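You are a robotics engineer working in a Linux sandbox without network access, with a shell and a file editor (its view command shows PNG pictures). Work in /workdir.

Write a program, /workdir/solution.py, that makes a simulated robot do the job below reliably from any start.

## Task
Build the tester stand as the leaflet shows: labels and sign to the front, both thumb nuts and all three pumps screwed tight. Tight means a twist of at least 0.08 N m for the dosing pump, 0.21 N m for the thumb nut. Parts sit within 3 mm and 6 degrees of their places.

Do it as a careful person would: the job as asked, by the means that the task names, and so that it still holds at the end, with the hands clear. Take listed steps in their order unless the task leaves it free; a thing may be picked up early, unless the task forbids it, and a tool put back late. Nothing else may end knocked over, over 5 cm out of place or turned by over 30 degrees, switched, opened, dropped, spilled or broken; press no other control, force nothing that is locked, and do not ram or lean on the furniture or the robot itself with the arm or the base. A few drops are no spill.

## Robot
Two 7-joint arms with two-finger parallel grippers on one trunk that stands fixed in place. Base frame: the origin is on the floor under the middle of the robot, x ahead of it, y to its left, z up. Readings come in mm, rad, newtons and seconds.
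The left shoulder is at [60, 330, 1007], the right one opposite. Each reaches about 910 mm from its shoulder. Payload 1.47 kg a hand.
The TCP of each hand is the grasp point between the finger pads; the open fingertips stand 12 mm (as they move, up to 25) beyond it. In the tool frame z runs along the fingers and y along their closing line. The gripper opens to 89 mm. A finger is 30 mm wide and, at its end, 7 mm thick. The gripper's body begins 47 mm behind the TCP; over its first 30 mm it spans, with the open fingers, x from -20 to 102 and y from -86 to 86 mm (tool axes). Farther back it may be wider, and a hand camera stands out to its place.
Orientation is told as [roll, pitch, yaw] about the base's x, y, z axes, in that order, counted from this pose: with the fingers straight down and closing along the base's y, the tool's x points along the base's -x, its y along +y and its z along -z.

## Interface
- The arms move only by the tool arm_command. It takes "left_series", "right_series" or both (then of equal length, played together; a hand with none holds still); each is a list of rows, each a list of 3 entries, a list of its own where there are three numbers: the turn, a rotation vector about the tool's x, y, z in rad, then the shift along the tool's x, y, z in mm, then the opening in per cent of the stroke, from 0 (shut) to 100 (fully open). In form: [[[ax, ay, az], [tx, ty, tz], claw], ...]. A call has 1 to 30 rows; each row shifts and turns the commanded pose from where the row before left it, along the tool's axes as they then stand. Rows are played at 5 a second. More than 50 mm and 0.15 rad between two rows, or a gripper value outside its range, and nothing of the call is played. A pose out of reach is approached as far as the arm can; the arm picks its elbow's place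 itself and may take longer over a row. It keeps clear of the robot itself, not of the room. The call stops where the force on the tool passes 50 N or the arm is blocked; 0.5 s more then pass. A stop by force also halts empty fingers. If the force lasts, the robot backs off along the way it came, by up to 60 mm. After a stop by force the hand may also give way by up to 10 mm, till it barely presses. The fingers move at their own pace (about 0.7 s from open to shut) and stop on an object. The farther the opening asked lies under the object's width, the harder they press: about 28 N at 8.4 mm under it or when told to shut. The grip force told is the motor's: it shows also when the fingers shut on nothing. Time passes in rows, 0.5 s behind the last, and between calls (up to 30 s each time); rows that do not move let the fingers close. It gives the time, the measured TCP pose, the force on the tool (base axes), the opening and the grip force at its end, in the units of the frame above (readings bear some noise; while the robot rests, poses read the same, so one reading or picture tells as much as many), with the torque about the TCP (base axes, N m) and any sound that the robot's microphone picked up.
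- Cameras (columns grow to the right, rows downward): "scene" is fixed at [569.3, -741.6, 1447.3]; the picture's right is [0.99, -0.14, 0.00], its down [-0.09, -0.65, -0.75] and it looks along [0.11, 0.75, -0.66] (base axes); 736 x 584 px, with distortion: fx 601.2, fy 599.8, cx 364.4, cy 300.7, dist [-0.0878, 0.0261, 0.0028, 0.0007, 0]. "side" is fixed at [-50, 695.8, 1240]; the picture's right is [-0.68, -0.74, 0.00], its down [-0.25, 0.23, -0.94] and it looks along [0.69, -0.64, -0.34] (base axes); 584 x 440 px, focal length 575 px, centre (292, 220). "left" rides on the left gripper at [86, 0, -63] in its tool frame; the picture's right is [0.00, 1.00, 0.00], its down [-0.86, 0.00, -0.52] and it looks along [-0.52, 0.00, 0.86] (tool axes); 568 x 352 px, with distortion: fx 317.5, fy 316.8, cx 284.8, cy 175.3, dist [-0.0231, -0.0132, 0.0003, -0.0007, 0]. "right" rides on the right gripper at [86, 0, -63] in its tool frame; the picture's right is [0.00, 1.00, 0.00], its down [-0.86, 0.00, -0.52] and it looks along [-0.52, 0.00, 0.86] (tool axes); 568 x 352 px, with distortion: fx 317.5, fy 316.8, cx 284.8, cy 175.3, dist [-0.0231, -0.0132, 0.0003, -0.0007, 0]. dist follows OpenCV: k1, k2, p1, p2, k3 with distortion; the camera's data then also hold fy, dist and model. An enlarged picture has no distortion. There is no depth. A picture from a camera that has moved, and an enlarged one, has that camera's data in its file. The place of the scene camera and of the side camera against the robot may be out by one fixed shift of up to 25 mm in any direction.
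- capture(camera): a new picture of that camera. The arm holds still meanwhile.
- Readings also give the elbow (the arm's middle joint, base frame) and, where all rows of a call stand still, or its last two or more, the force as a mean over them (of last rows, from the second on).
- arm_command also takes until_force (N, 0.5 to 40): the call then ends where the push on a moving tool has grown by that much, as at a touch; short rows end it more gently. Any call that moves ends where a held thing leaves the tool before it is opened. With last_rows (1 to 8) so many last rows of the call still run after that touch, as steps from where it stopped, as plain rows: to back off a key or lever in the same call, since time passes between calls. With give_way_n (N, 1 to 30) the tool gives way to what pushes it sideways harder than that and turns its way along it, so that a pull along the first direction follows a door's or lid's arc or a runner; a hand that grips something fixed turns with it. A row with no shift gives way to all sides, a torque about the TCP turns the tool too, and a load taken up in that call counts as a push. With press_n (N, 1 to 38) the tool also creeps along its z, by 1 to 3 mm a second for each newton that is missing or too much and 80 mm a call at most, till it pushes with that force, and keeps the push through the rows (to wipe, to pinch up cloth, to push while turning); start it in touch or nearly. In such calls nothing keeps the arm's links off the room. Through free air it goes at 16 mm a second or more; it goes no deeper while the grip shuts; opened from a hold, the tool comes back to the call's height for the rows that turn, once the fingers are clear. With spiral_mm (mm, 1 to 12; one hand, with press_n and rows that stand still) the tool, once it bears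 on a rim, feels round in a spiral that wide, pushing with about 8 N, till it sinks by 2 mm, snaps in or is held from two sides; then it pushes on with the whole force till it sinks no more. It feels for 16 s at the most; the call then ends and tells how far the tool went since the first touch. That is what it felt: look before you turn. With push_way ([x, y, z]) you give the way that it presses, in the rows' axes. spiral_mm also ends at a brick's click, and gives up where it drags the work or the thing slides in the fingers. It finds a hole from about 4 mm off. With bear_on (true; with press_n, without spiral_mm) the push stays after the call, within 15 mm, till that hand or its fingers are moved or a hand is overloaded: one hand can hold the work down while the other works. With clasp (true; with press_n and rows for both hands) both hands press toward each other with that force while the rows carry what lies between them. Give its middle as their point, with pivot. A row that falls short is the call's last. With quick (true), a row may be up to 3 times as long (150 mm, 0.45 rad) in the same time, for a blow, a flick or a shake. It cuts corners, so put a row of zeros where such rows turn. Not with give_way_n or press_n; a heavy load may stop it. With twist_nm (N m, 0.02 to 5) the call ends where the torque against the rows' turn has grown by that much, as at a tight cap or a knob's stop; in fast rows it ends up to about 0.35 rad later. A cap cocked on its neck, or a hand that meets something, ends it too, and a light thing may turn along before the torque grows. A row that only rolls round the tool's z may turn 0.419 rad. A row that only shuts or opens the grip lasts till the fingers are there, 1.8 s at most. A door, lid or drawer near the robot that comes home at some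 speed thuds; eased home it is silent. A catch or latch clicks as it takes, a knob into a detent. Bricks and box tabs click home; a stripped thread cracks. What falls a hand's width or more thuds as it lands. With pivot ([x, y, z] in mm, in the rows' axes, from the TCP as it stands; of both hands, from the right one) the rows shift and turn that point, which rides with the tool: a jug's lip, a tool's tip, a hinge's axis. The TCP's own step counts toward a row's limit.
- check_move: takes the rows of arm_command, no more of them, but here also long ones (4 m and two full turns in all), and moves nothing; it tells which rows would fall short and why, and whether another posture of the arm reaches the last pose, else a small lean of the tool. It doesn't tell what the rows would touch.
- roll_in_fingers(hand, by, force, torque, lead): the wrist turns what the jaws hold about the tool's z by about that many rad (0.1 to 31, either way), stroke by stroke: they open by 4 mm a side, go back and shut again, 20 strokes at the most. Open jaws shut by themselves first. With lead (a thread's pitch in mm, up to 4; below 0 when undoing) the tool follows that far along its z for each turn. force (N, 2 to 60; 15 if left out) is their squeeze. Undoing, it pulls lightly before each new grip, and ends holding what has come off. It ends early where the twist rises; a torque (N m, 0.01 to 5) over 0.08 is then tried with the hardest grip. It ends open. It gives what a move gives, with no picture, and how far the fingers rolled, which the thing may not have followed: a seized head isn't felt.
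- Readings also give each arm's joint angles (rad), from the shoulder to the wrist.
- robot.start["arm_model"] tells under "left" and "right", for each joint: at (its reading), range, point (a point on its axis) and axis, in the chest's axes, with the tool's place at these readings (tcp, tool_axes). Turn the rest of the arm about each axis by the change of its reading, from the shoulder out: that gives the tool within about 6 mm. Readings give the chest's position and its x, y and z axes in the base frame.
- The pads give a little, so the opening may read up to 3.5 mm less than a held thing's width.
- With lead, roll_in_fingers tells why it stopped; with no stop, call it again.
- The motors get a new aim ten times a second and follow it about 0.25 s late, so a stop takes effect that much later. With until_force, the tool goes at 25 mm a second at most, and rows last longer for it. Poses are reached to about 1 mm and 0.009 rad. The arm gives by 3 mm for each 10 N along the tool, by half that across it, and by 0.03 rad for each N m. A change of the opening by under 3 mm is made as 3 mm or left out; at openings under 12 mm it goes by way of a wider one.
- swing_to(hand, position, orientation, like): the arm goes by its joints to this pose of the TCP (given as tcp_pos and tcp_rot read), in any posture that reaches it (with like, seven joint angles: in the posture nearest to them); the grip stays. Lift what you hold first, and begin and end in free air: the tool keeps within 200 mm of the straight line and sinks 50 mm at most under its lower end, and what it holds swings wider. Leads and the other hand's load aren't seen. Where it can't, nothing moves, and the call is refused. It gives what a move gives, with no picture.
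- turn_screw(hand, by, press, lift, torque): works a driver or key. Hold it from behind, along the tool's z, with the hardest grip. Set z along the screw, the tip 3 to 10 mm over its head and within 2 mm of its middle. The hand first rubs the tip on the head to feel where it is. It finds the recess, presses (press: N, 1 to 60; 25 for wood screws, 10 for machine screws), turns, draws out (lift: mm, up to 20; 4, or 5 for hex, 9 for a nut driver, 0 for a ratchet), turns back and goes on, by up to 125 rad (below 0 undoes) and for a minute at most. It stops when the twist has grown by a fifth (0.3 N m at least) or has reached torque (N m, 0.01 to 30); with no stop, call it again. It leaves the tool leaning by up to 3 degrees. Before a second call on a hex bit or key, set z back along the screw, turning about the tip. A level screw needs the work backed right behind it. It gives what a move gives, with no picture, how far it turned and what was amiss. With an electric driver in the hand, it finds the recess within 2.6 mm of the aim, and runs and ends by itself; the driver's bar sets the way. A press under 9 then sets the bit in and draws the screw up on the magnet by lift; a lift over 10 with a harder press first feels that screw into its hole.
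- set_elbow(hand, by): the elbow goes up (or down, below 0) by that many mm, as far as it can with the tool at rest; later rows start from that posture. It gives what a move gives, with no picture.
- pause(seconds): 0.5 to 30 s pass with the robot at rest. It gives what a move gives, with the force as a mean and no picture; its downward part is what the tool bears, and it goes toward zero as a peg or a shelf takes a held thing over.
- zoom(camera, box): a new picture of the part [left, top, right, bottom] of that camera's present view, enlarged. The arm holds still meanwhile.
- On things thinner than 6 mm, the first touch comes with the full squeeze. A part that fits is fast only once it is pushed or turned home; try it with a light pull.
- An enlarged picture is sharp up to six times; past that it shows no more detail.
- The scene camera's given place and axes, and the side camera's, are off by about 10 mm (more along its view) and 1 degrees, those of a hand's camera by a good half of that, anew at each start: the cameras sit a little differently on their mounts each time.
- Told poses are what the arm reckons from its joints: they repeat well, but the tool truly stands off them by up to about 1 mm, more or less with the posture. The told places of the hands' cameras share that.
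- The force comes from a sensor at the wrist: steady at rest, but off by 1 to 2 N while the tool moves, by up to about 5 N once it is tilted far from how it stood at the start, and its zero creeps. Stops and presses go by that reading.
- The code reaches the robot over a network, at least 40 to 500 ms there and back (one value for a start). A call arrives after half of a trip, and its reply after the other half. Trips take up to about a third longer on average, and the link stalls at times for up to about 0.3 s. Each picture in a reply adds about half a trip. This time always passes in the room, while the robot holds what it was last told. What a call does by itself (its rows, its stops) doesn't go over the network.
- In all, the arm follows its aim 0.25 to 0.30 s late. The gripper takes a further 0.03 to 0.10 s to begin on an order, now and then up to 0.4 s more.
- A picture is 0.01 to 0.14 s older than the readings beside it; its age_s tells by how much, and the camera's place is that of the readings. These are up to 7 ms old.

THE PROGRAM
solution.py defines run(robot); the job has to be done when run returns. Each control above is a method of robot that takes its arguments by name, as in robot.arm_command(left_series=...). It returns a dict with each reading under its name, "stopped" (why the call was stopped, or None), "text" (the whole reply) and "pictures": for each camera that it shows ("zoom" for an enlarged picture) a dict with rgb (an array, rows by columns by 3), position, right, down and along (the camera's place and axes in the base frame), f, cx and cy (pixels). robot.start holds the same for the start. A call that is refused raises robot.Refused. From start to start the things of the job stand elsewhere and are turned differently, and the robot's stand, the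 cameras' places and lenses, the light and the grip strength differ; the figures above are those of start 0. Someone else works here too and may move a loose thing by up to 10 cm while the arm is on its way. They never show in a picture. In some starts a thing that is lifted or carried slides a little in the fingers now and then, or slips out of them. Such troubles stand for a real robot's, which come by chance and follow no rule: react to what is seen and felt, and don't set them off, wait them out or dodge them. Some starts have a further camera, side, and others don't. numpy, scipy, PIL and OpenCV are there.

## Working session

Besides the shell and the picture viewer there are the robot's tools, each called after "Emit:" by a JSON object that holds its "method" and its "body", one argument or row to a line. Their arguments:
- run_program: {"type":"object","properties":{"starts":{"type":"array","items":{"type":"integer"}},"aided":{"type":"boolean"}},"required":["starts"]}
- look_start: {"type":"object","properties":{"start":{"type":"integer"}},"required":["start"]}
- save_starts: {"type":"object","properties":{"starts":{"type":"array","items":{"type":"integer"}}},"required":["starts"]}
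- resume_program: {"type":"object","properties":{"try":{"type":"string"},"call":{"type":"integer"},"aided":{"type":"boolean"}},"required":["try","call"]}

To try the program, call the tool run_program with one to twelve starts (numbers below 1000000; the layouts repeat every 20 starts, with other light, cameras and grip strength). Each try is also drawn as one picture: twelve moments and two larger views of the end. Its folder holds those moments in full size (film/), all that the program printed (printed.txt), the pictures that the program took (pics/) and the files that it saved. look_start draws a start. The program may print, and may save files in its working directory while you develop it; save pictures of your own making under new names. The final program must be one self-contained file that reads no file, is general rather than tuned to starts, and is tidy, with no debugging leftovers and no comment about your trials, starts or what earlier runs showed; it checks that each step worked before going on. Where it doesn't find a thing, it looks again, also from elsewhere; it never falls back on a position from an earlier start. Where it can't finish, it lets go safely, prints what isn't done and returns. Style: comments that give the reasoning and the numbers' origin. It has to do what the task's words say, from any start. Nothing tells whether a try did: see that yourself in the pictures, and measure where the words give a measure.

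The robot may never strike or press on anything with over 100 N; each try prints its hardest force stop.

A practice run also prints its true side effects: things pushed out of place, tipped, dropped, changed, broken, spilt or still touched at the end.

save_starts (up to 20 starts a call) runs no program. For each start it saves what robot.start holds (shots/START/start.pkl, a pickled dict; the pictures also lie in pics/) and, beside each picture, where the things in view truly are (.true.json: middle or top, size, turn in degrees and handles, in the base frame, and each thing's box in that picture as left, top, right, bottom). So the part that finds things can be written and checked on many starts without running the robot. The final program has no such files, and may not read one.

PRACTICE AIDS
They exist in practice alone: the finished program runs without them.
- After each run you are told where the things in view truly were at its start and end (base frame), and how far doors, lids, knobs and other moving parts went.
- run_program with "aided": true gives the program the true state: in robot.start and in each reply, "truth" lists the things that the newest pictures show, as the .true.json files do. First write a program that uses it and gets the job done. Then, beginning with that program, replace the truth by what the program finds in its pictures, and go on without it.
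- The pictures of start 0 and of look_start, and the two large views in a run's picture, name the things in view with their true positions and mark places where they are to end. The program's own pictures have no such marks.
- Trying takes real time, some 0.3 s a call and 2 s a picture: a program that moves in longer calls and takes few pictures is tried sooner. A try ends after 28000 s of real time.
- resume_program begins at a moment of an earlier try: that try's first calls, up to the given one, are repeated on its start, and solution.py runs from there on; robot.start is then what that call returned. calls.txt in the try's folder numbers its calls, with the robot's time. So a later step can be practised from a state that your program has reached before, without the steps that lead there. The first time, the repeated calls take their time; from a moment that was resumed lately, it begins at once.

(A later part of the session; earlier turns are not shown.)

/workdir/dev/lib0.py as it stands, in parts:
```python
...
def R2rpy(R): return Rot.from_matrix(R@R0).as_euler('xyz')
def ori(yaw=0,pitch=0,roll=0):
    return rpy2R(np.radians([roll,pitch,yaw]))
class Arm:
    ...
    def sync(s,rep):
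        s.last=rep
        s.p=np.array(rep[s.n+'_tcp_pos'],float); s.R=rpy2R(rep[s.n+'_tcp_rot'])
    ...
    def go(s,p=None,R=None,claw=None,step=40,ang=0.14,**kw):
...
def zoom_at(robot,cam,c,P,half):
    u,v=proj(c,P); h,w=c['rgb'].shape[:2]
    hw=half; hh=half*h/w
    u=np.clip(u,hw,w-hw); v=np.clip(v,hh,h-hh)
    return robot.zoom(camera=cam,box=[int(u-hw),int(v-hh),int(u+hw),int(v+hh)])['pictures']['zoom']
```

View /workdir/pics/a.png

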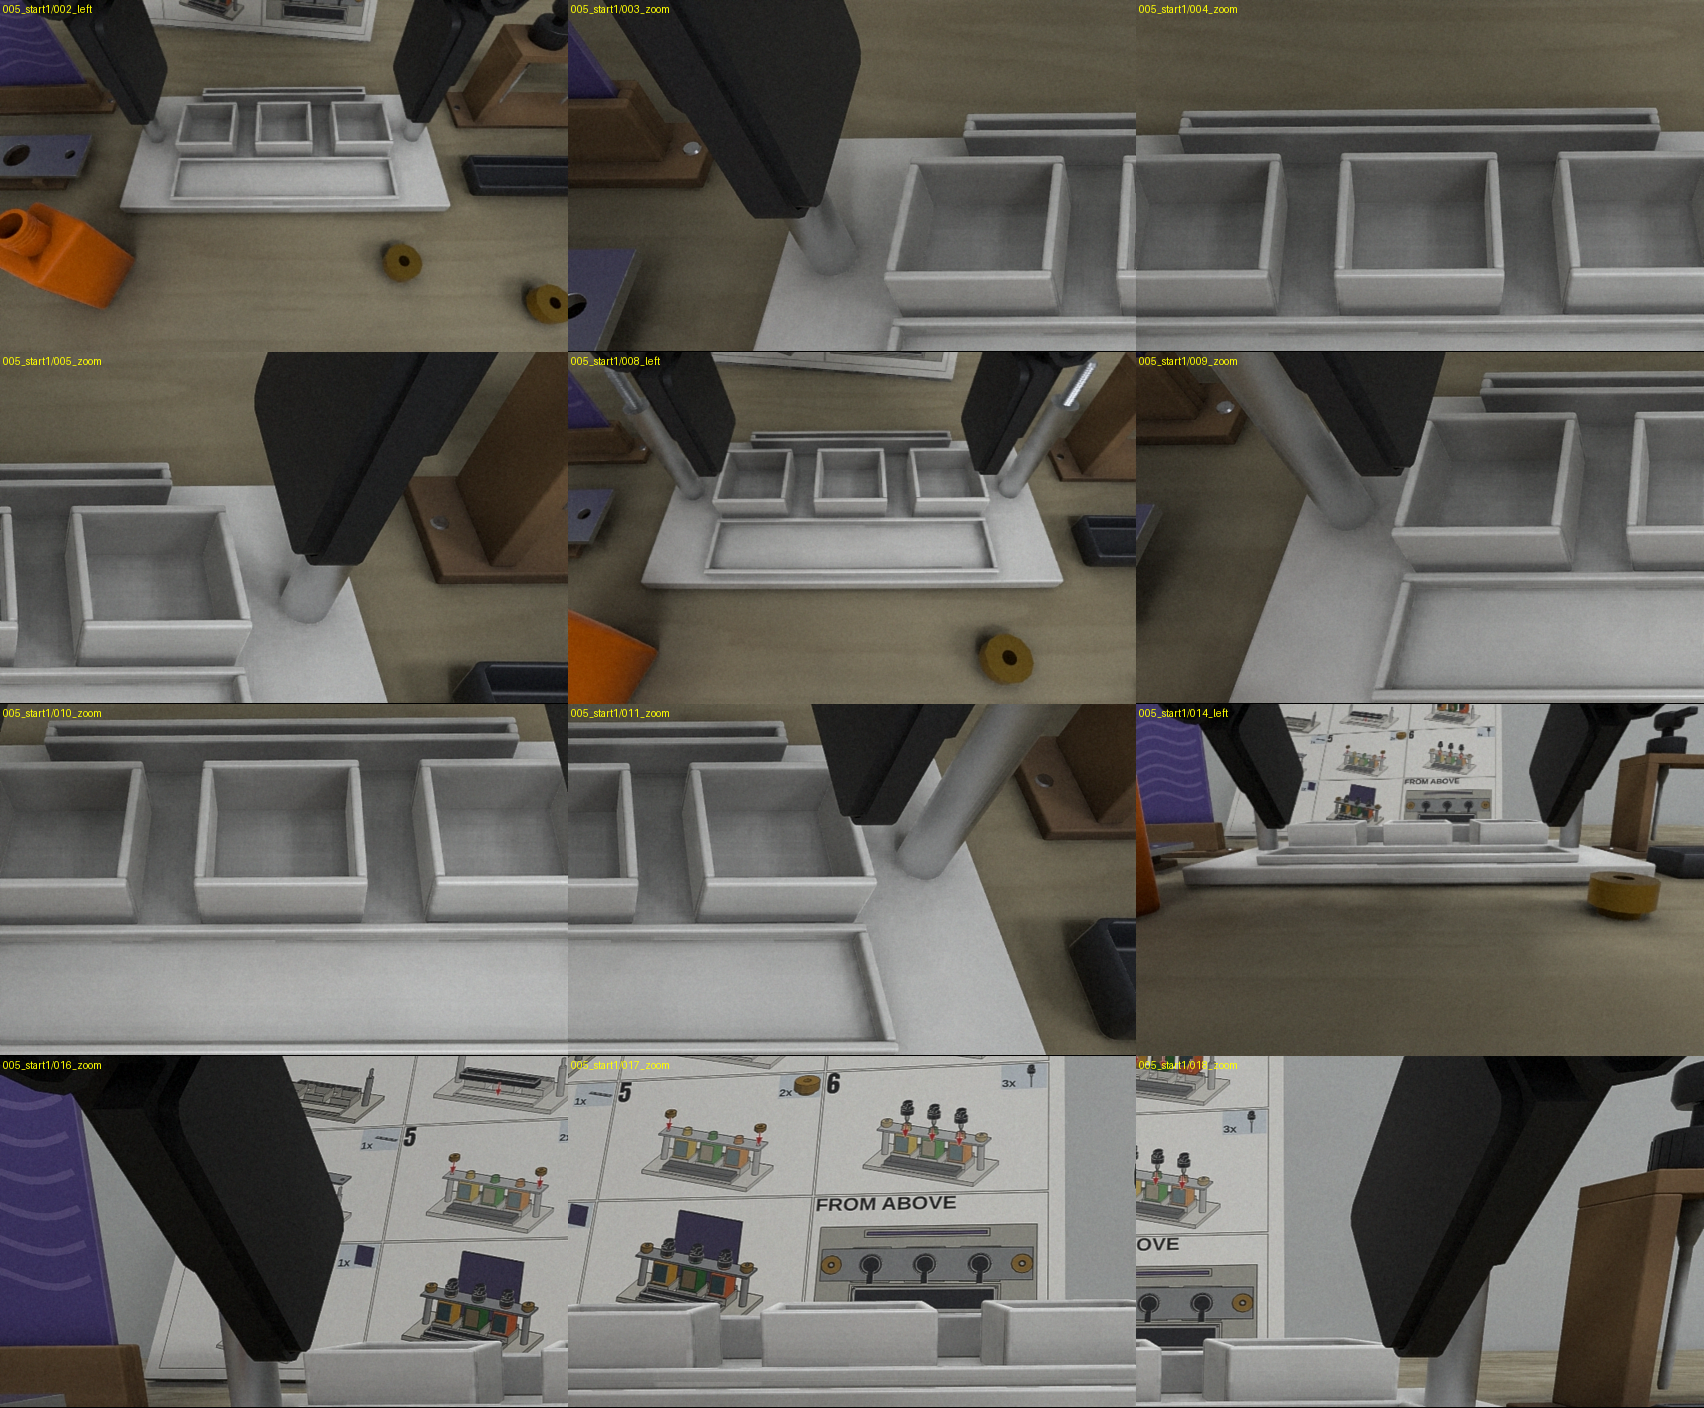

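View /workdir/pics/b.png

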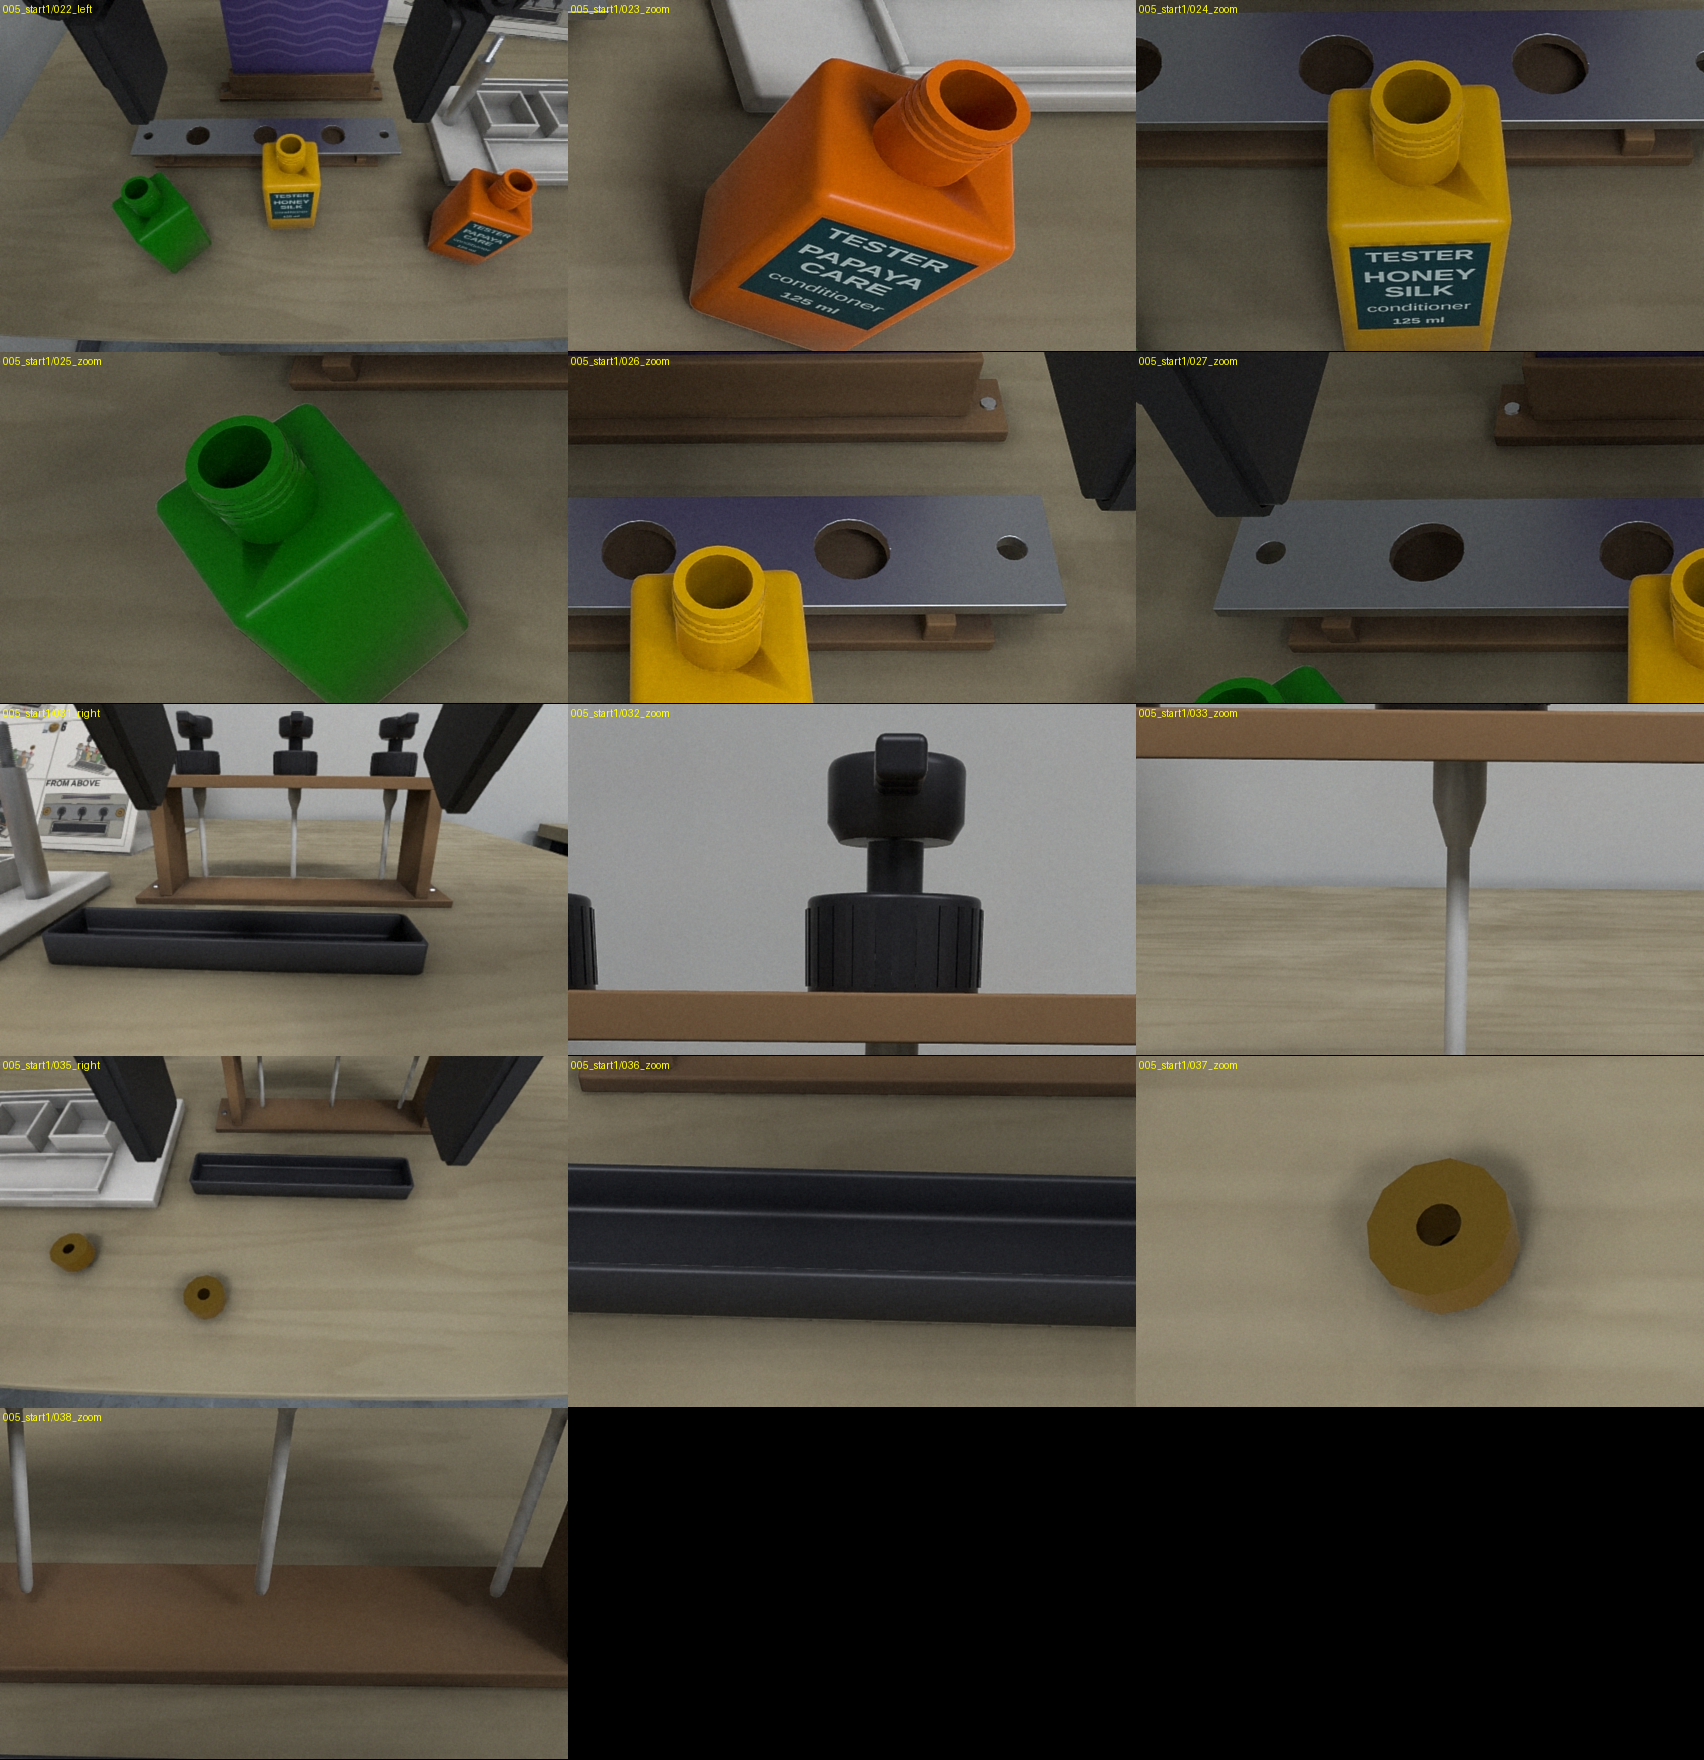

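```bash
cd /workdir; cat > dev/kin.py <<'EOF'
class Kin:
    def __init__(s,start,name):
        m=start['arm_model'][name]
        A=np.array(start['chest axes'],float).T; c=np.array(start['chest position'],float)
        s.at=np.array(m['at']); s.lim=np.array(m['range'])
        s.pt=np.array(m['point'])@A.T+c; s.ax=np.array(m['axis'])@A.T
        s.ax/=np.linalg.norm(s.ax,axis=1)[:,None]
        s.p0=A@np.array(m['tcp'])+c; s.R0=A@np.array(m['tool_axes']).T
        s.sh=s.pt[0]; s.sgn=np.sign(s.ax[0,2])
    def fk(s,q):
        R=np.eye(3);t=np.zeros(3);ax=[];pt=[]
        Rs=Rot.from_rotvec(s.ax*(q-s.at)[:,None]).as_matrix()
        for i in range(7):
            ax.append(R@s.ax[i]);pt.append(R@s.pt[i]+t)
            t=t+R@(s.pt[i]-Rs[i]@s.pt[i]); R=R@Rs[i]
        return R@s.p0+t,R@s.R0,np.array(ax),np.array(pt)
    def ik(s,p,R):
        d=p-247*R[:,2]-s.sh; az=math.atan2(d[1],d[0])
        yaw=math.atan2(-R[1,0],-R[0,0])
        q=np.array([s.sgn*az,0.5,0,1.4,0,1.1,0.])
        _,Rq,ax,_=s.fk(q)
        rv=Rot.from_matrix(R@Rq.T).as_rotvec(); q[6]=rv@ax[6]
        for it in range(60):
            pq,Rq,ax,pt=s.fk(q)
            e=np.r_[p-pq,300*Rot.from_matrix(R@Rq.T).as_rotvec()]
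            if np.linalg.norm(e)<0.05: break
            J=np.r_[np.cross(ax,pq-pt).T,300*ax.T]; J[:,2]*=0.3
            dq=J.T@np.linalg.solve(J@J.T+100*np.eye(6),e); dq[2]*=0.3
            q+=dq*min(1,0.4/np.abs(dq).max())
        q[6]=(q[6]+np.pi)%(2*np.pi)-np.pi
        return q,np.linalg.norm(e)
EOF
cat > dev/t1.py <<'EOF'
exec(open('dev/lib0.py').read()); exec(open('dev/kin.py').read())
np.set_printoptions(precision=2,suppress=True,linewidth=200)
st=pickle.load(open('shots/1/start.pkl','rb'))
for n in ('left','right'):
    K=Kin(st,n)
    for p,o in [((600,0,930),(0,0)),((712,0,865),(0,0)),((712,0,865),(0,-8)),((712,70,865),(0,0)),((712,70,955),(0,-22)),((712,-70,865),(0,-20)),((660,0,765),(90,0)),((660,0,765),(-90,0)),((712,125,865),(0,0)),((600,0,900),(180,0))]:
        print(n,p,o,*K.ik(np.array(p,float),ori(*o)))
    print(K.fk(np.array([0,0,0,0,0,0,0.]))[3],K.fk(np.array([0,0,0,0,0,0,0.]))[:2])
EOF
python3 dev/t1.py
```

```text
left (600, 0, 930) (0, 0) [ 0.55  0.6   0.    1.32 -0.    1.22 -2.59] 0.024356146883390547
left (712, 0, 865) (0, 0) [ 0.47  1.13  0.    0.6  -0.    1.41 -2.67] 15.790704145648524
left (712, 0, 865) (0, -8) [ 0.49  0.99 -0.    0.87 -0.07  1.16 -2.63] 0.008611436327040893
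left (712, 70, 865) (0, 0) [ 0.38  1.    0.    0.82 -0.    1.32 -2.76] 0.012789578542831949
left (712, 70, 955) (0, -22) [ 0.43  0.56 -0.01  1.42 -0.2   0.81 -2.61] 0.0017347431085670331
left (712, -70, 865) (0, -20) [ 0.61  0.99 -0.02  0.94 -0.23  0.93 -2.43] 0.004498607609384914
left (660, 0, 765) (90, 0) [ 0.5   1.    0.    1.11 -0.    1.03 -1.07] 0.003071321583222292
left (660, 0, 765) (-90, 0) [ 0.5   1.   -0.    1.11  0.    1.03  2.07] 0.00308735747724372
left (712, 125, 865) (0, 0) [ 0.3   0.88  0.    1.04 -0.    1.23 -2.84] 0.034101882223347646
left (600, 0, 900) (180, 0) [ 0.55  0.62 -0.    1.37 -0.    1.15  0.55] 0.0007341910921163686
[[  60.23  329.98 1007.2 ]
 [  60.23  329.98 1007.2 ]
 [  60.19  329.98 1300.18]
 [ 112.71  329.9  1300.2 ]
 [  35.15  329.97 1642.72]
 [  35.15  329.97 1642.72]
 [ -40.79  330.03 1739.78]] (array([ -40.73,  330.11, 1889.58]), array([[-1., -0.,  0.],
       [ 0., -1.,  0.],
       [ 0.,  0.,  1.]]))
right (600, 0, 930) (0, 0) [ 0.55  0.6   0.    1.32 -0.    1.23 -2.59] 0.024950582989177437
right (712, 0, 865) (0, 0) [ 0.47  1.13 -0.    0.6   0.    1.41 -2.67] 16.12133200331008
right (712, 0, 865) (0, -8) [ 0.49  1.   -0.    0.86 -0.07  1.16 -2.63] 0.009172055251710044
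right (712, 70, 865) (0, 0) [ 0.55  1.14 -0.    0.6   0.    1.39 -2.59] 47.24827351961883
right (712, 70, 955) (0, -22) [ 0.62  0.92 -0.01  0.82 -0.23  1.09 -2.46] 0.0074595229239117
right (712, -70, 865) (0, -20) [ 0.42  0.68 -0.02  1.48 -0.2   0.67 -2.59] 0.013819126965262529
right (660, 0, 765) (90, 0) [ 0.5   1.   -0.    1.11  0.    1.03  2.07] 0.0031277713834222216
right (660, 0, 765) (-90, 0) [ 0.5   1.    0.    1.11  0.    1.03 -1.07] 0.0031326984262928723
right (712, 125, 865) (0, 0) [ 0.61  1.14 -0.    0.6   0.    1.37 -2.53] 74.75267885363884
right (600, 0, 900) (180, 0) [ 0.55  0.62 -0.    1.37  0.    1.15  0.55] 0.0007357458596643008
[[  59.97 -330.02 1007.2 ]
 [  59.97 -330.02 1007.2 ]
 [  59.99 -330.04 1300.2 ]
 [ 112.46 -330.05 1300.15]
 [  35.01 -330.06 1642.63]
 [  35.01 -330.06 1642.63]
 [ -41.04 -330.03 1739.58]] (array([ -41.05, -329.99, 1889.38]), array([[-1., -0.,  0.],
       [ 0., -1., -0.],
       [ 0., -0.,  1.]]))
```

```bash
cd /workdir; cat >> dev/lib0.py <<'EOF'
def swing(a,K,p,R):
    q,e=K.ik(np.array(p,float),R)
    rep=a.r.swing_to(hand=a.n,position=[float(x) for x in p],orientation=[float(x) for x in R2rpy(R)],like=[float(x) for x in q])
    a.sync(rep)
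    print(a.n,'swing',p,'->',a.p,np.round(np.degrees(rep[a.n+'_tcp_rot']),1),'q',rep[a.n+'_joint angles'],np.round(q,2),rep['clock'],rep['stopped'])
    return rep
LOG=[]
def snap(robot,cam,tag,pts=(),half=100):
    r=robot.capture(camera=cam); c=r['pictures'][cam]
    LOG.append((tag,cam,{k:v for k,v in r.items() if k!='pictures'},c))
    for P in pts:
        z=zoom_at(robot,cam,c,P,half)
        LOG.append((tag+'z',cam,{k:v for k,v in r.items() if k!='pictures'},z))
    return c
def dump(): pickle.dump(LOG,open('log.pkl','wb'))
EOF
cat > dev/e3.py <<'EOF'
def look(a,tgt,yaw,pitch,dist):
    R=Rot.from_euler('z',yaw,degrees=True).as_matrix()@ori(0,pitch)
    al=R@np.array([-0.52,0,0.855]); cam=np.array(tgt)-al*dist
    return cam-R@np.array([86,0,-63.]),R
def run(robot):
    np.set_printoptions(precision=2,suppress=True,linewidth=200)
    L=Arm(robot,'left'); Rr=Arm(robot,'right')
    KL=Kin(robot.start,'left');KR=Kin(robot.start,'right')
    swing(Rr,KR,[450,-330,1020],ori(-30))
    swing(L,KL,[500,150,1020],ori(0))
    for a,K,sg in ((L,KL,1),(Rr,KR,-1)):
        for tgt,yaw,pitch,dist in [((700,0,770),0,0,330),((690,0,760),0,8,250),((700,60*sg,790),40*sg,0,280),((700,-20*sg,770),90*sg,15,300),((670,30*sg,770),120*sg,25,300),((700,0,790),0,-25,270)]:
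            p,R=look(a,tgt,yaw,pitch,dist)
            q,e=K.ik(p,R); print(p,q,e)
            if e>1: continue
            a.go(p,R); a.go(p,R)
            snap(robot,a.n,'base',[(712,100,790),(690,0,770),(712,-100,790)] if yaw==0 else [(712,0,770)],110)
        a.go([450,330*sg,1020],ori(30*sg))
        for cl in (100,70,50,35,5,100):
            a.go(claw=cl); robot.pause(seconds=1)
            snap(robot,a.n,'finger')
    Rr.go([450,-60,1020],ori(-90))
    L.go([450,120,1040],Rot.from_euler('z',270,degrees=True).as_matrix()@ori(0,-50)) if 0 else swing(L,KL,[450,140,1080],Rot.from_euler('z',270,degrees=True).as_matrix()@ori(0,-50))
    for cl in (100,50,30):
        Rr.go(claw=cl); robot.pause(seconds=1)
        snap(robot,'left','other',[(450,-60,1030)],100)
    Rr.go([450,-90,1020],ori(0))
    snap(robot,'left','other',[(450,-90,1030)],130)
    dump()
EOF
cat dev/lib0.py dev/kin.py dev/e3.py > solution.py
```

```text
(no output)
```

Emit:
{"method": "run_program", "body": {
  "starts": [0]
}}

```text
start 0: the program ran to its end; ended at 106 s after 97 calls; force stops 0; side effects: none; picture: runs/007_start0/film.png
truly, at the start (base frame, mm): tester bottle middle [586.0, 307.0, 792.0], turned -70.0 degrees; tester bottle middle [567.0, 406.0, 792.0], turned -103.0 degrees; tester bottle middle [568.0, 216.0, 792.0], turned -81.0 degrees; locking plate middle [685.0, 330.0, 758.0], turned -90.0 degrees; drip tray middle [638.0, -281.0, 749.0], turned -87.0 degrees; tester sign middle [770.0, 290.0, 841.0], turned -90.0 degrees; dosing pump middle [748.0, -230.0, 812.0], turned -90.0 degrees; dosing pump middle [748.0, -300.0, 812.0], turned -90.0 degrees; dosing pump middle [748.0, -370.0, 812.0], turned -90.0 degrees; thumb nut middle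 [558.0, -235.0, 748.0], turned -74.0 degrees; thumb nut middle [586.0, -297.0, 748.0], turned -90.0 degrees
truly, at the end (base frame, mm): tester bottle middle [586.0, 307.0, 792.0], turned -70.0 degrees; tester bottle middle [567.0, 406.0, 792.0], turned -103.0 degrees; tester bottle middle [568.0, 216.0, 792.0], turned -81.0 degrees; locking plate middle [685.0, 330.0, 758.0], turned -90.0 degrees; drip tray middle [638.0, -281.0, 749.0], turned -87.0 degrees; tester sign middle [770.0, 290.0, 841.0], turned -90.0 degrees; dosing pump middle [748.0, -230.0, 812.0], turned -90.0 degrees; dosing pump middle [748.0, -300.0, 812.0], turned -90.0 degrees; dosing pump middle [748.0, -370.0, 812.0], turned -90.0 degrees; thumb nut middle [558.0, -235.0, 748.0], turned -74.0 degrees; thumb nut middle [586.0, -297.0, 748.0], turned -90.0 degrees; tester stand base middle [700.0, 0.0, 801.0], turned -90.0 degrees
0.   919.13] [ 0.65  0.32 -0.03  1.9  -0.43  0.6  -2.2 ] 0.0010305876735036254
right go [579.8   0.  919.1] -> [578.7   0.9 917.9] [  0.  -25.2   0.2] F [-0.2, 0.0, -0.1] w 88.8 q [0.496, 0.321, 0.138, 1.901, -0.52, 0.618, -2.143] []
right go [579.8   0.  919.1] -> [580.1  -0.3 919.6] [  0.1 -25.2   0. ] F [-0.1, 0.2, -0.1] w 88.8 q [0.492, 0.319, 0.14, 1.897, -0.515, 0.621, -2.149] []
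right go [ 450. -330. 1020.] -> [ 450.3 -330.3 1019.9] [ -0.1   0.3 -29.8] F [-0.1, 0.3, -0.1] w 88.8 q [0.138, -0.293, -0.124, 2.185, -0.035, 1.253, -2.59] []
right go [ 450.3 -330.3 1019.9] -> [ 450.3 -330.2 1019.9] [ -0.1   0.3 -29.8] F [-0.1, 0.3, -0.1] w 88.8 q [0.138, -0.293, -0.124, 2.185, -0.035, 1.253, -2.59] []
right go [ 450.3 -330.2 1019.9] -> [ 450.3 -330.2 1019.9] [ -0.1   0.3 -29.8] F [-0.2, 0.3, -0.1] w 62.1 q [0.138, -0.293, -0.124, 2.185, -0.035, 1.253, -2.59] []
right go [ 450.3 -330.2 1019.9] -> [ 450.3 -330.2 1019.9] [ -0.1   0.3 -29.8] F [-0.2, 0.2, 0.0] w 44.0 q [0.138, -0.293, -0.124, 2.185, -0.035, 1.253, -2.59] []
right go [ 450.3 -330.2 1019.9] -> [ 450.3 -330.2 1019.9] [ -0.1   0.3 -29.8] F [-0.1, 0.1, -0.1] w 30.8 q [0.138, -0.293, -0.124, 2.185, -0.035, 1.253, -2.59] []
right go [ 450.3 -330.2 1019.9] -> [ 450.3 -330.2 1019.9] [ -0.1   0.3 -29.8] F [-0.2, 0.1, -0.1] w 4.1 q [0.138, -0.293, -0.124, 2.185, -0.035, 1.253, -2.59] []
right go [ 450.3 -330.2 1019.9] -> [ 450.3 -330.2 1019.9] [ -0.1   0.3 -29.8] F [-0.1, 0.2, 0.0] w 88.3 q [0.138, -0.293, -0.124, 2.185, -0.035, 1.253, -2.59] []
right go [ 450.  -60. 1020.] -> [ 451.4  -60.  1021.4] [  0.2   0.  -90.5] F [0.0, -0.4, 0.0] w 88.3 q [0.291, -0.01, 0.311, 1.897, 0.002, 1.253, -0.96] []
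left swing [450, 140, 1080] -> [ 449.7  140.3 1079.6] [ -0.3 -50.  -89.9] q [-0.016, -0.279, 0.049, 2.213, 0.925, 1.325, 1.304] [ 0.01 -0.28  0.03  2.22  0.92  1.31  1.31] 93.4 None
right go [ 451.4  -60.  1021.4] -> [ 451.1  -60.1 1021.1] [  0.1   0.1 -90.3] F [-0.1, -0.1, -0.1] w 88.3 q [0.291, -0.012, 0.311, 1.899, 0.005, 1.251, -0.965] []
right go [ 451.1  -60.1 1021.1] -> [ 451.1  -60.  1021.1] [  0.1   0.1 -90.3] F [-0.2, 0.0, -0.1] w 44.0 q [0.291, -0.012, 0.311, 1.899, 0.005, 1.251, -0.965] []
right go [ 451.1  -60.  1021.1] -> [ 451.1  -60.  1021.1] [  0.1   0.1 -90.3] F [-0.1, 0.0, -0.1] w 25.9 q [0.291, -0.012, 0.311, 1.899, 0.005, 1.251, -0.965] []
right go [ 450.  -90. 1020.] -> [ 450.4  -90.1 1019.4] [0.1 0.2 0.2] F [0.1, 0.1, -0.4] w 25.9 q [0.293, -0.068, 0.25, 1.962, 0.021, 1.246, -2.609] []
```

```bash
cd /workdir; ls runs/007_start0; cut -c1-170 runs/007_start0/printed.txt | head -24; python3 - <<'EOF'
import pickle,numpy as np,cv2
L=pickle.load(open('runs/007_start0/log.pkl','rb'))
print([(i,l[0],l[1][0]) for i,l in enumerate(L)])
def mont(idx,out,cols=3):
    ims=[np.ascontiguousarray(L[i][3]['rgb'][::-1,::-1,::-1]) for i in idx]
    for im,i in zip(ims,idx): cv2.putText(im,str(i),(5,15),0,0.5,(0,255,255))
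    while len(ims)%cols: ims.append(ims[0]*0)
    cv2.imwrite(out,np.vstack([np.hstack(ims[i:i+cols]) for i in range(0,len(ims),cols)]))
mont([i for i,l in enumerate(L) if l[0]=='base' and l[1]=='left']+[i for i,l in enumerate(L) if l[0]=='finger'][0:6:2]+[i for i,l in enumerate(L) if l[0]=='otherz'][1:],'pics/a.png')
EOF
```

```text
calls.txt
film
film.png
log.pkl
pics
printed.txt
solution.py
right swing [450, -330, 1020] -> [ 450.5 -329.9 1019.7] [  0.1   0.  -30.1] q [0.014, -0.295, -0.012, 2.192, -0.002, 1.244, -2.615] [ 0.   -0.3   0.    2.19 -0.    1.25 -
left swing [500, 150, 1020] -> [ 500.2  149.9 1019.4] [0.  0.1 0.2] q [0.216, -0.007, 0.171, 1.895, 0.002, 1.255, -2.752] [ 0.39 -0.01  0.    1.9   0.    1.25 -2.75] 9.0 
[614.4    0.   989.15] [ 0.54  0.65  0.    1.06 -0.    1.43 -2.6 ] 0.0079348234327987
left go [614.4   0.  989.2] -> [613.9   0.  990.2] [ 0.1 -0.1 -0.2] F [0.0, -0.2, 0.7] w 88.8 q [0.403, 0.658, 0.229, 1.065, -0.141, 1.435, -2.539] []
left go [614.4   0.  989.2] -> [614.4  -0.4 989.1] [ 0.  -0.1 -0.3] F [0.0, -0.1, 0.1] w 88.8 q [0.403, 0.658, 0.229, 1.066, -0.141, 1.428, -2.541] []
[667.41   0.   915.41] [ 0.47  1.04  0.02  0.6   0.05  1.62 -2.66] 19.006373727919815
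[654.34  21.69 966.4 ] [ 0.48  0.79  0.    0.91  0.    1.45 -1.96] 0.047335966982016274
left go [654.3  21.7 966.4] -> [654.   22.2 966.3] [-0.1  0.1 40.6] F [-0.4, 0.1, 0.0] w 88.8 q [0.422, 0.782, 0.108, 0.913, -0.075, 1.449, -1.925] []
left go [654.3  21.7 966.4] -> [654.7  22.  965.7] [ 0.   0.1 39.7] F [-0.2, 0.1, -0.1] w 88.8 q [0.422, 0.789, 0.112, 0.904, -0.079, 1.452, -1.939] []
[700.   -37.53 975.02] [ 0.42  0.98  0.07  0.6   0.17  1.44 -1.12] 16.165261912362272
[660.83  45.88 974.95] [ 0.35  0.42  0.02  1.59  0.36  0.82 -0.88] 0.004661350248636228
left go [660.8  45.9 975. ] -> [660.3  46.1 975.4] [ -0.1  24.9 119.9] F [-0.1, 0.4, -0.4] w 88.8 q [0.391, 0.421, -0.023, 1.587, 0.379, 0.824, -0.892] []
left go [660.8  45.9 975. ] -> [661.4  44.7 975.4] [ -0.2  24.8 119.7] F [0.1, 0.4, -0.5] w 88.8 q [0.391, 0.424, -0.021, 1.58, 0.375, 0.826, -0.892] []
[579.76   0.   919.13] [ 0.65  0.32 -0.03  1.9  -0.43  0.6  -2.2 ] 0.0010389337954349047
left go [579.8   0.  919.1] -> [579.1  -0.3 918.6] [ -0.2 -25.    0.1] F [-0.3, 0.3, 0.1] w 88.8 q [0.508, 0.321, 0.124, 1.899, -0.504, 0.62, -2.154] []
left go [579.8   0.  919.1] -> [579.6  -0.  918.8] [ -0.3 -24.9   0.4] F [-0.2, 0.2, 0.1] w 88.8 q [0.508, 0.321, 0.122, 1.897, -0.501, 0.621, -2.152] []
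left go [ 450.  330. 1020.] -> [ 451.7  330.2 1020.8] [ 0.1  0.  29.9] F [0.2, 0.0, 0.1] w 88.8 q [0.206, -0.295, -0.182, 2.182, -0.058, 1.251, -2.569] []
left go [ 451.7  330.2 1020.8] -> [ 451.7  330.2 1020.7] [ 0.1  0.  29.9] F [0.1, 0.0, 0.0] w 88.8 q [0.206, -0.295, -0.182, 2.183, -0.058, 1.251, -2.569] []
left go [ 451.7  330.2 1020.7] -> [ 450.7  331.4 1020.9] [ 0.1  0.  29.9] F [-0.2, -0.2, 0.2] w 62.1 q [0.206, -0.298, -0.183, 2.185, -0.058, 1.251, -2.571] []
left go [ 450.7  331.4 1020.9] -> [ 450.7  331.4 1020.9] [ 0.1  0.  29.9] F [0.0, -0.2, 0.1] w 44.0 q [0.206, -0.298, -0.183, 2.185, -0.058, 1.251, -2.571] []
left go [ 450.7  331.4 1020.9] -> [ 450.7  331.4 1020.9] [ 0.1  0.  29.9] F [-0.2, -0.2, 0.0] w 30.8 q [0.206, -0.298, -0.183, 2.185, -0.058, 1.251, -2.571] []
left go [ 450.7  331.4 1020.9] -> [ 450.7  331.4 1020.9] [ 0.1  0.  29.9] F [0.0, -0.1, 0.2] w 4.1 q [0.206, -0.298, -0.183, 2.185, -0.058, 1.251, -2.571] []
left go [ 450.7  331.4 1020.9] -> [ 450.7  331.4 1020.9] [ 0.1  0.  29.9] F [-0.3, -0.2, 0.3] w 88.8 q [0.206, -0.298, -0.183, 2.185, -0.058, 1.251, -2.571] []
[614.4    0.   989.15] [ 0.54  0.65  0.    1.06 -0.    1.43 -2.61] 0.008122580804750965
[(0, 'base', 'l'), (1, 'basez', 'l'), (2, 'basez', 'l'), (3, 'basez', 'l'), (4, 'base', 'l'), (5, 'basez', 'l'), (6, 'base', 'l'), (7, 'basez', 'l'), (8, 'base', 'l'), (9, 'basez', 'l'), (10, 'basez', 'l'), (11, 'basez', 'l'), (12, 'finger', 'l'), (13, 'finger', 'l'), (14, 'finger', 'l'), (15, 'finger', 'l'), (16, 'finger', 'l'), (17, 'finger', 'l'), (18, 'base', 'r'), (19, 'basez', 'r'), (20, 'basez', 'r'), (21, 'basez', 'r'), (22, 'base', 'r'), (23, 'basez', 'r'), (24, 'base', 'r'), (25, 'basez', 'r'), (26, 'base', 'r'), (27, 'basez', 'r'), (28, 'basez', 'r'), (29, 'basez', 'r'), (30, 'finger',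 'r'), (31, 'finger', 'r'), (32, 'finger', 'r'), (33, 'finger', 'r'), (34, 'finger', 'r'), (35, 'finger', 'r'), (36, 'other', 'l'), (37, 'otherz', 'l'), (38, 'other', 'l'), (39, 'otherz', 'l'), (40, 'other', 'l'), (41, 'otherz', 'l'), (42, 'other', 'l'), (43, 'otherz', 'l')]Traceback (most recent call last):
  File "<stdin>", line 9, in <module>
  File "<stdin>", line 8, in mont
    return _nx.concatenate(arrs, 1, dtype=dtype, casting=casting)
           ~~~~~~~~~~~~~~~^^^^^^^^^^^^^^^^^^^^^^^^^^^^^^^^^^^^^^^
ValueError: all the input array dimensions except for the concatenation axis must match exactly, but along dimension 0, the array at index 0 has size 352 and the array at index 1 has size 351
```

View /workdir/pics/a.png

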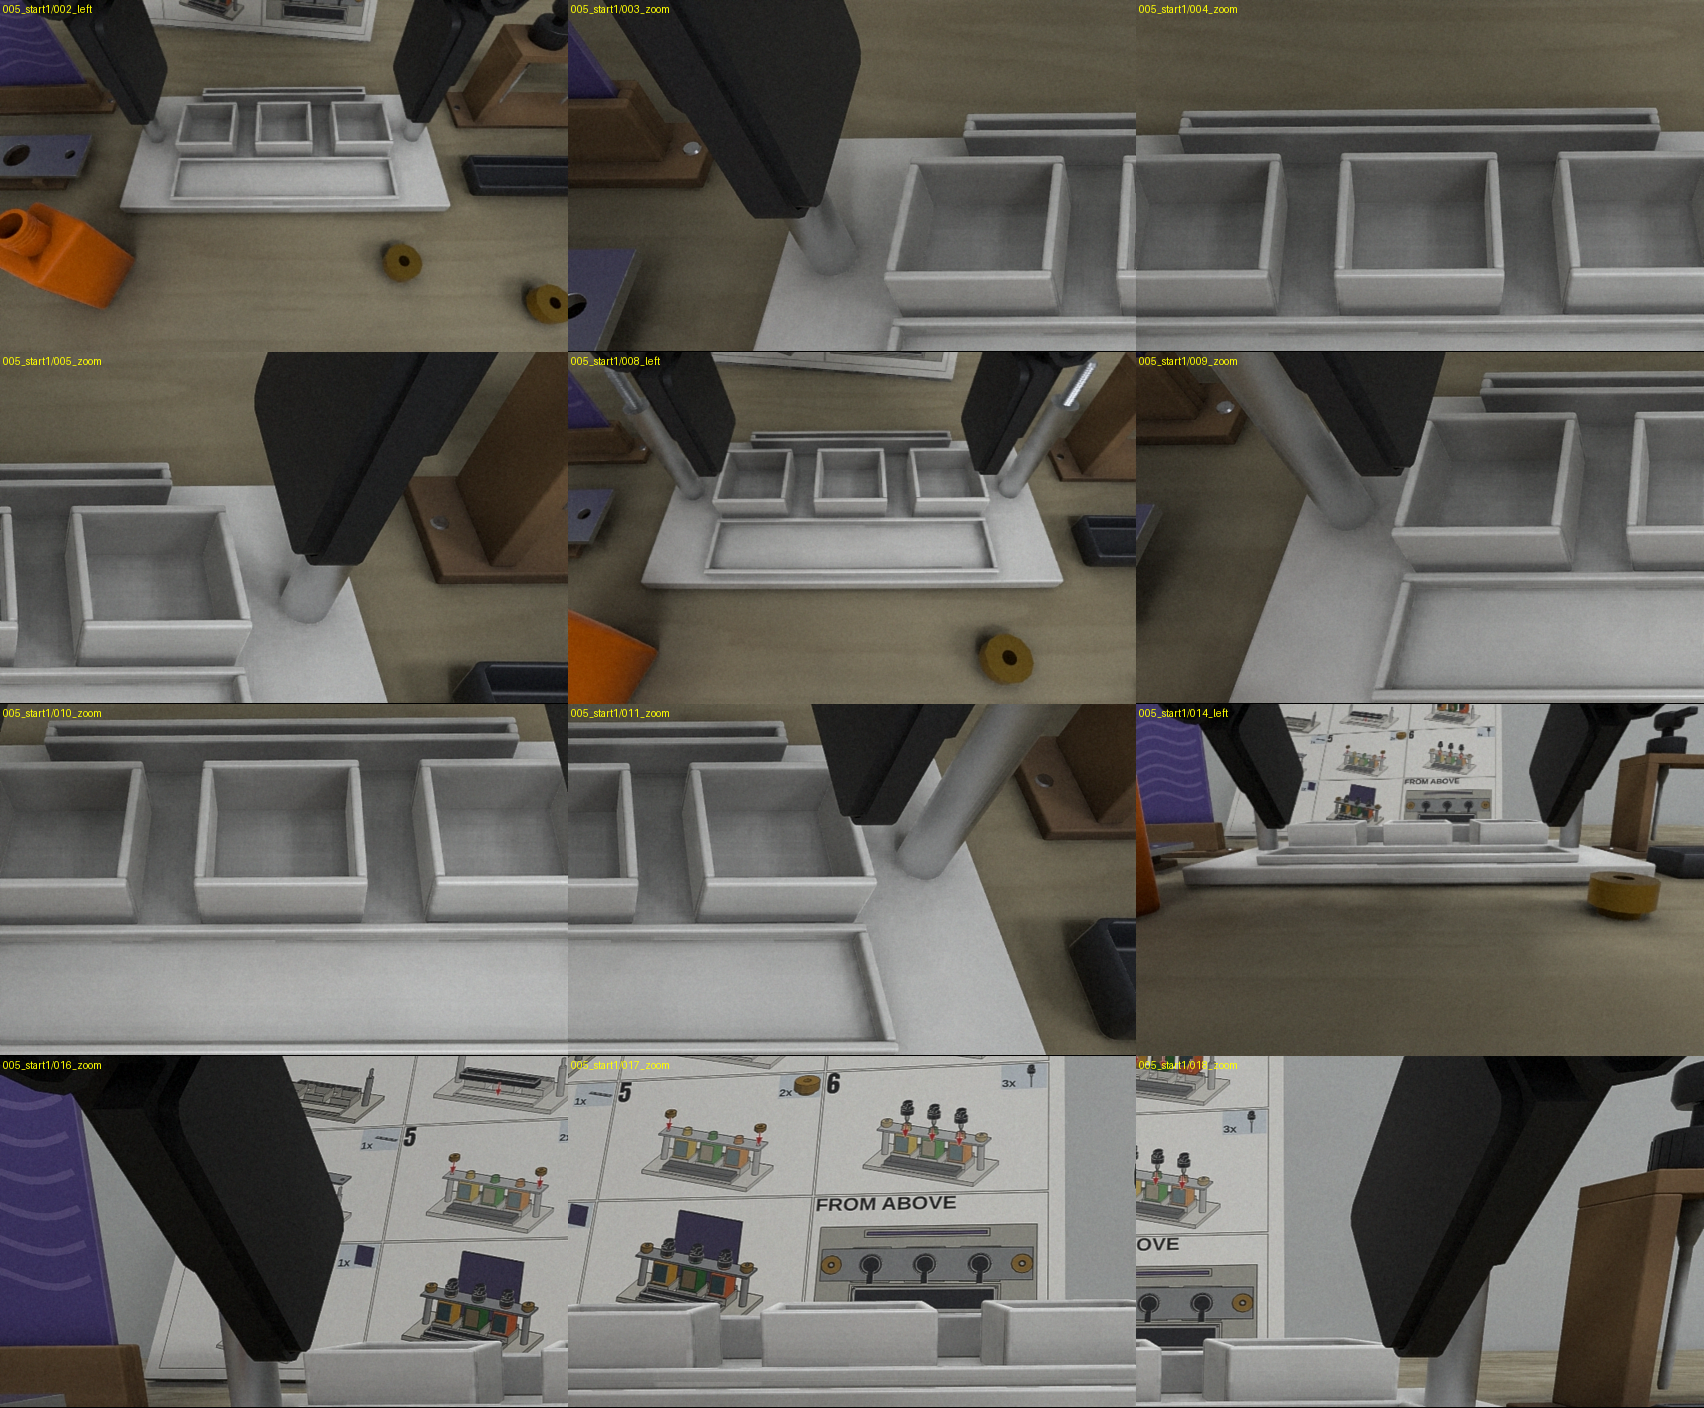

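```bash
cd /workdir; cat > dev/util.py <<'EOF'
import pickle,numpy as np,cv2
np.set_printoptions(precision=2,suppress=True,linewidth=200)
def mont(ims,out,cols=3,labels=None,flip=True,size=(568,352)):
    o=[]
    for i,im in enumerate(ims):
        if im.ndim==2: im=np.dstack([im]*3)
        im=np.clip(im,0,255).astype(np.uint8)
        im=np.ascontiguousarray(im[::-1,::-1,::-1] if flip else im[:,:,::-1])
        if size: im=cv2.resize(im,size,interpolation=cv2.INTER_AREA)
        cv2.putText(im,str(labels[i] if labels else i),(5,15),0,0.5,(0,255,255)); o.append(im)
    while len(o)%cols: o.append(o[0]*0)
    cv2.imwrite(out,np.vstack([np.hstack(o[i:i+cols]) for i in range(0,len(o),cols)]))
EOF
python3 - <<'EOF'
exec(open('dev/util.py').read())
L=pickle.load(open('runs/007_start0/log.pkl','rb'))
idx=[0,4,6,12,14,16,39,41,43]
mont([L[i][3]['rgb'] for i in idx],'pics/a.png',labels=idx)
EOF
```

```text
(no output)
```

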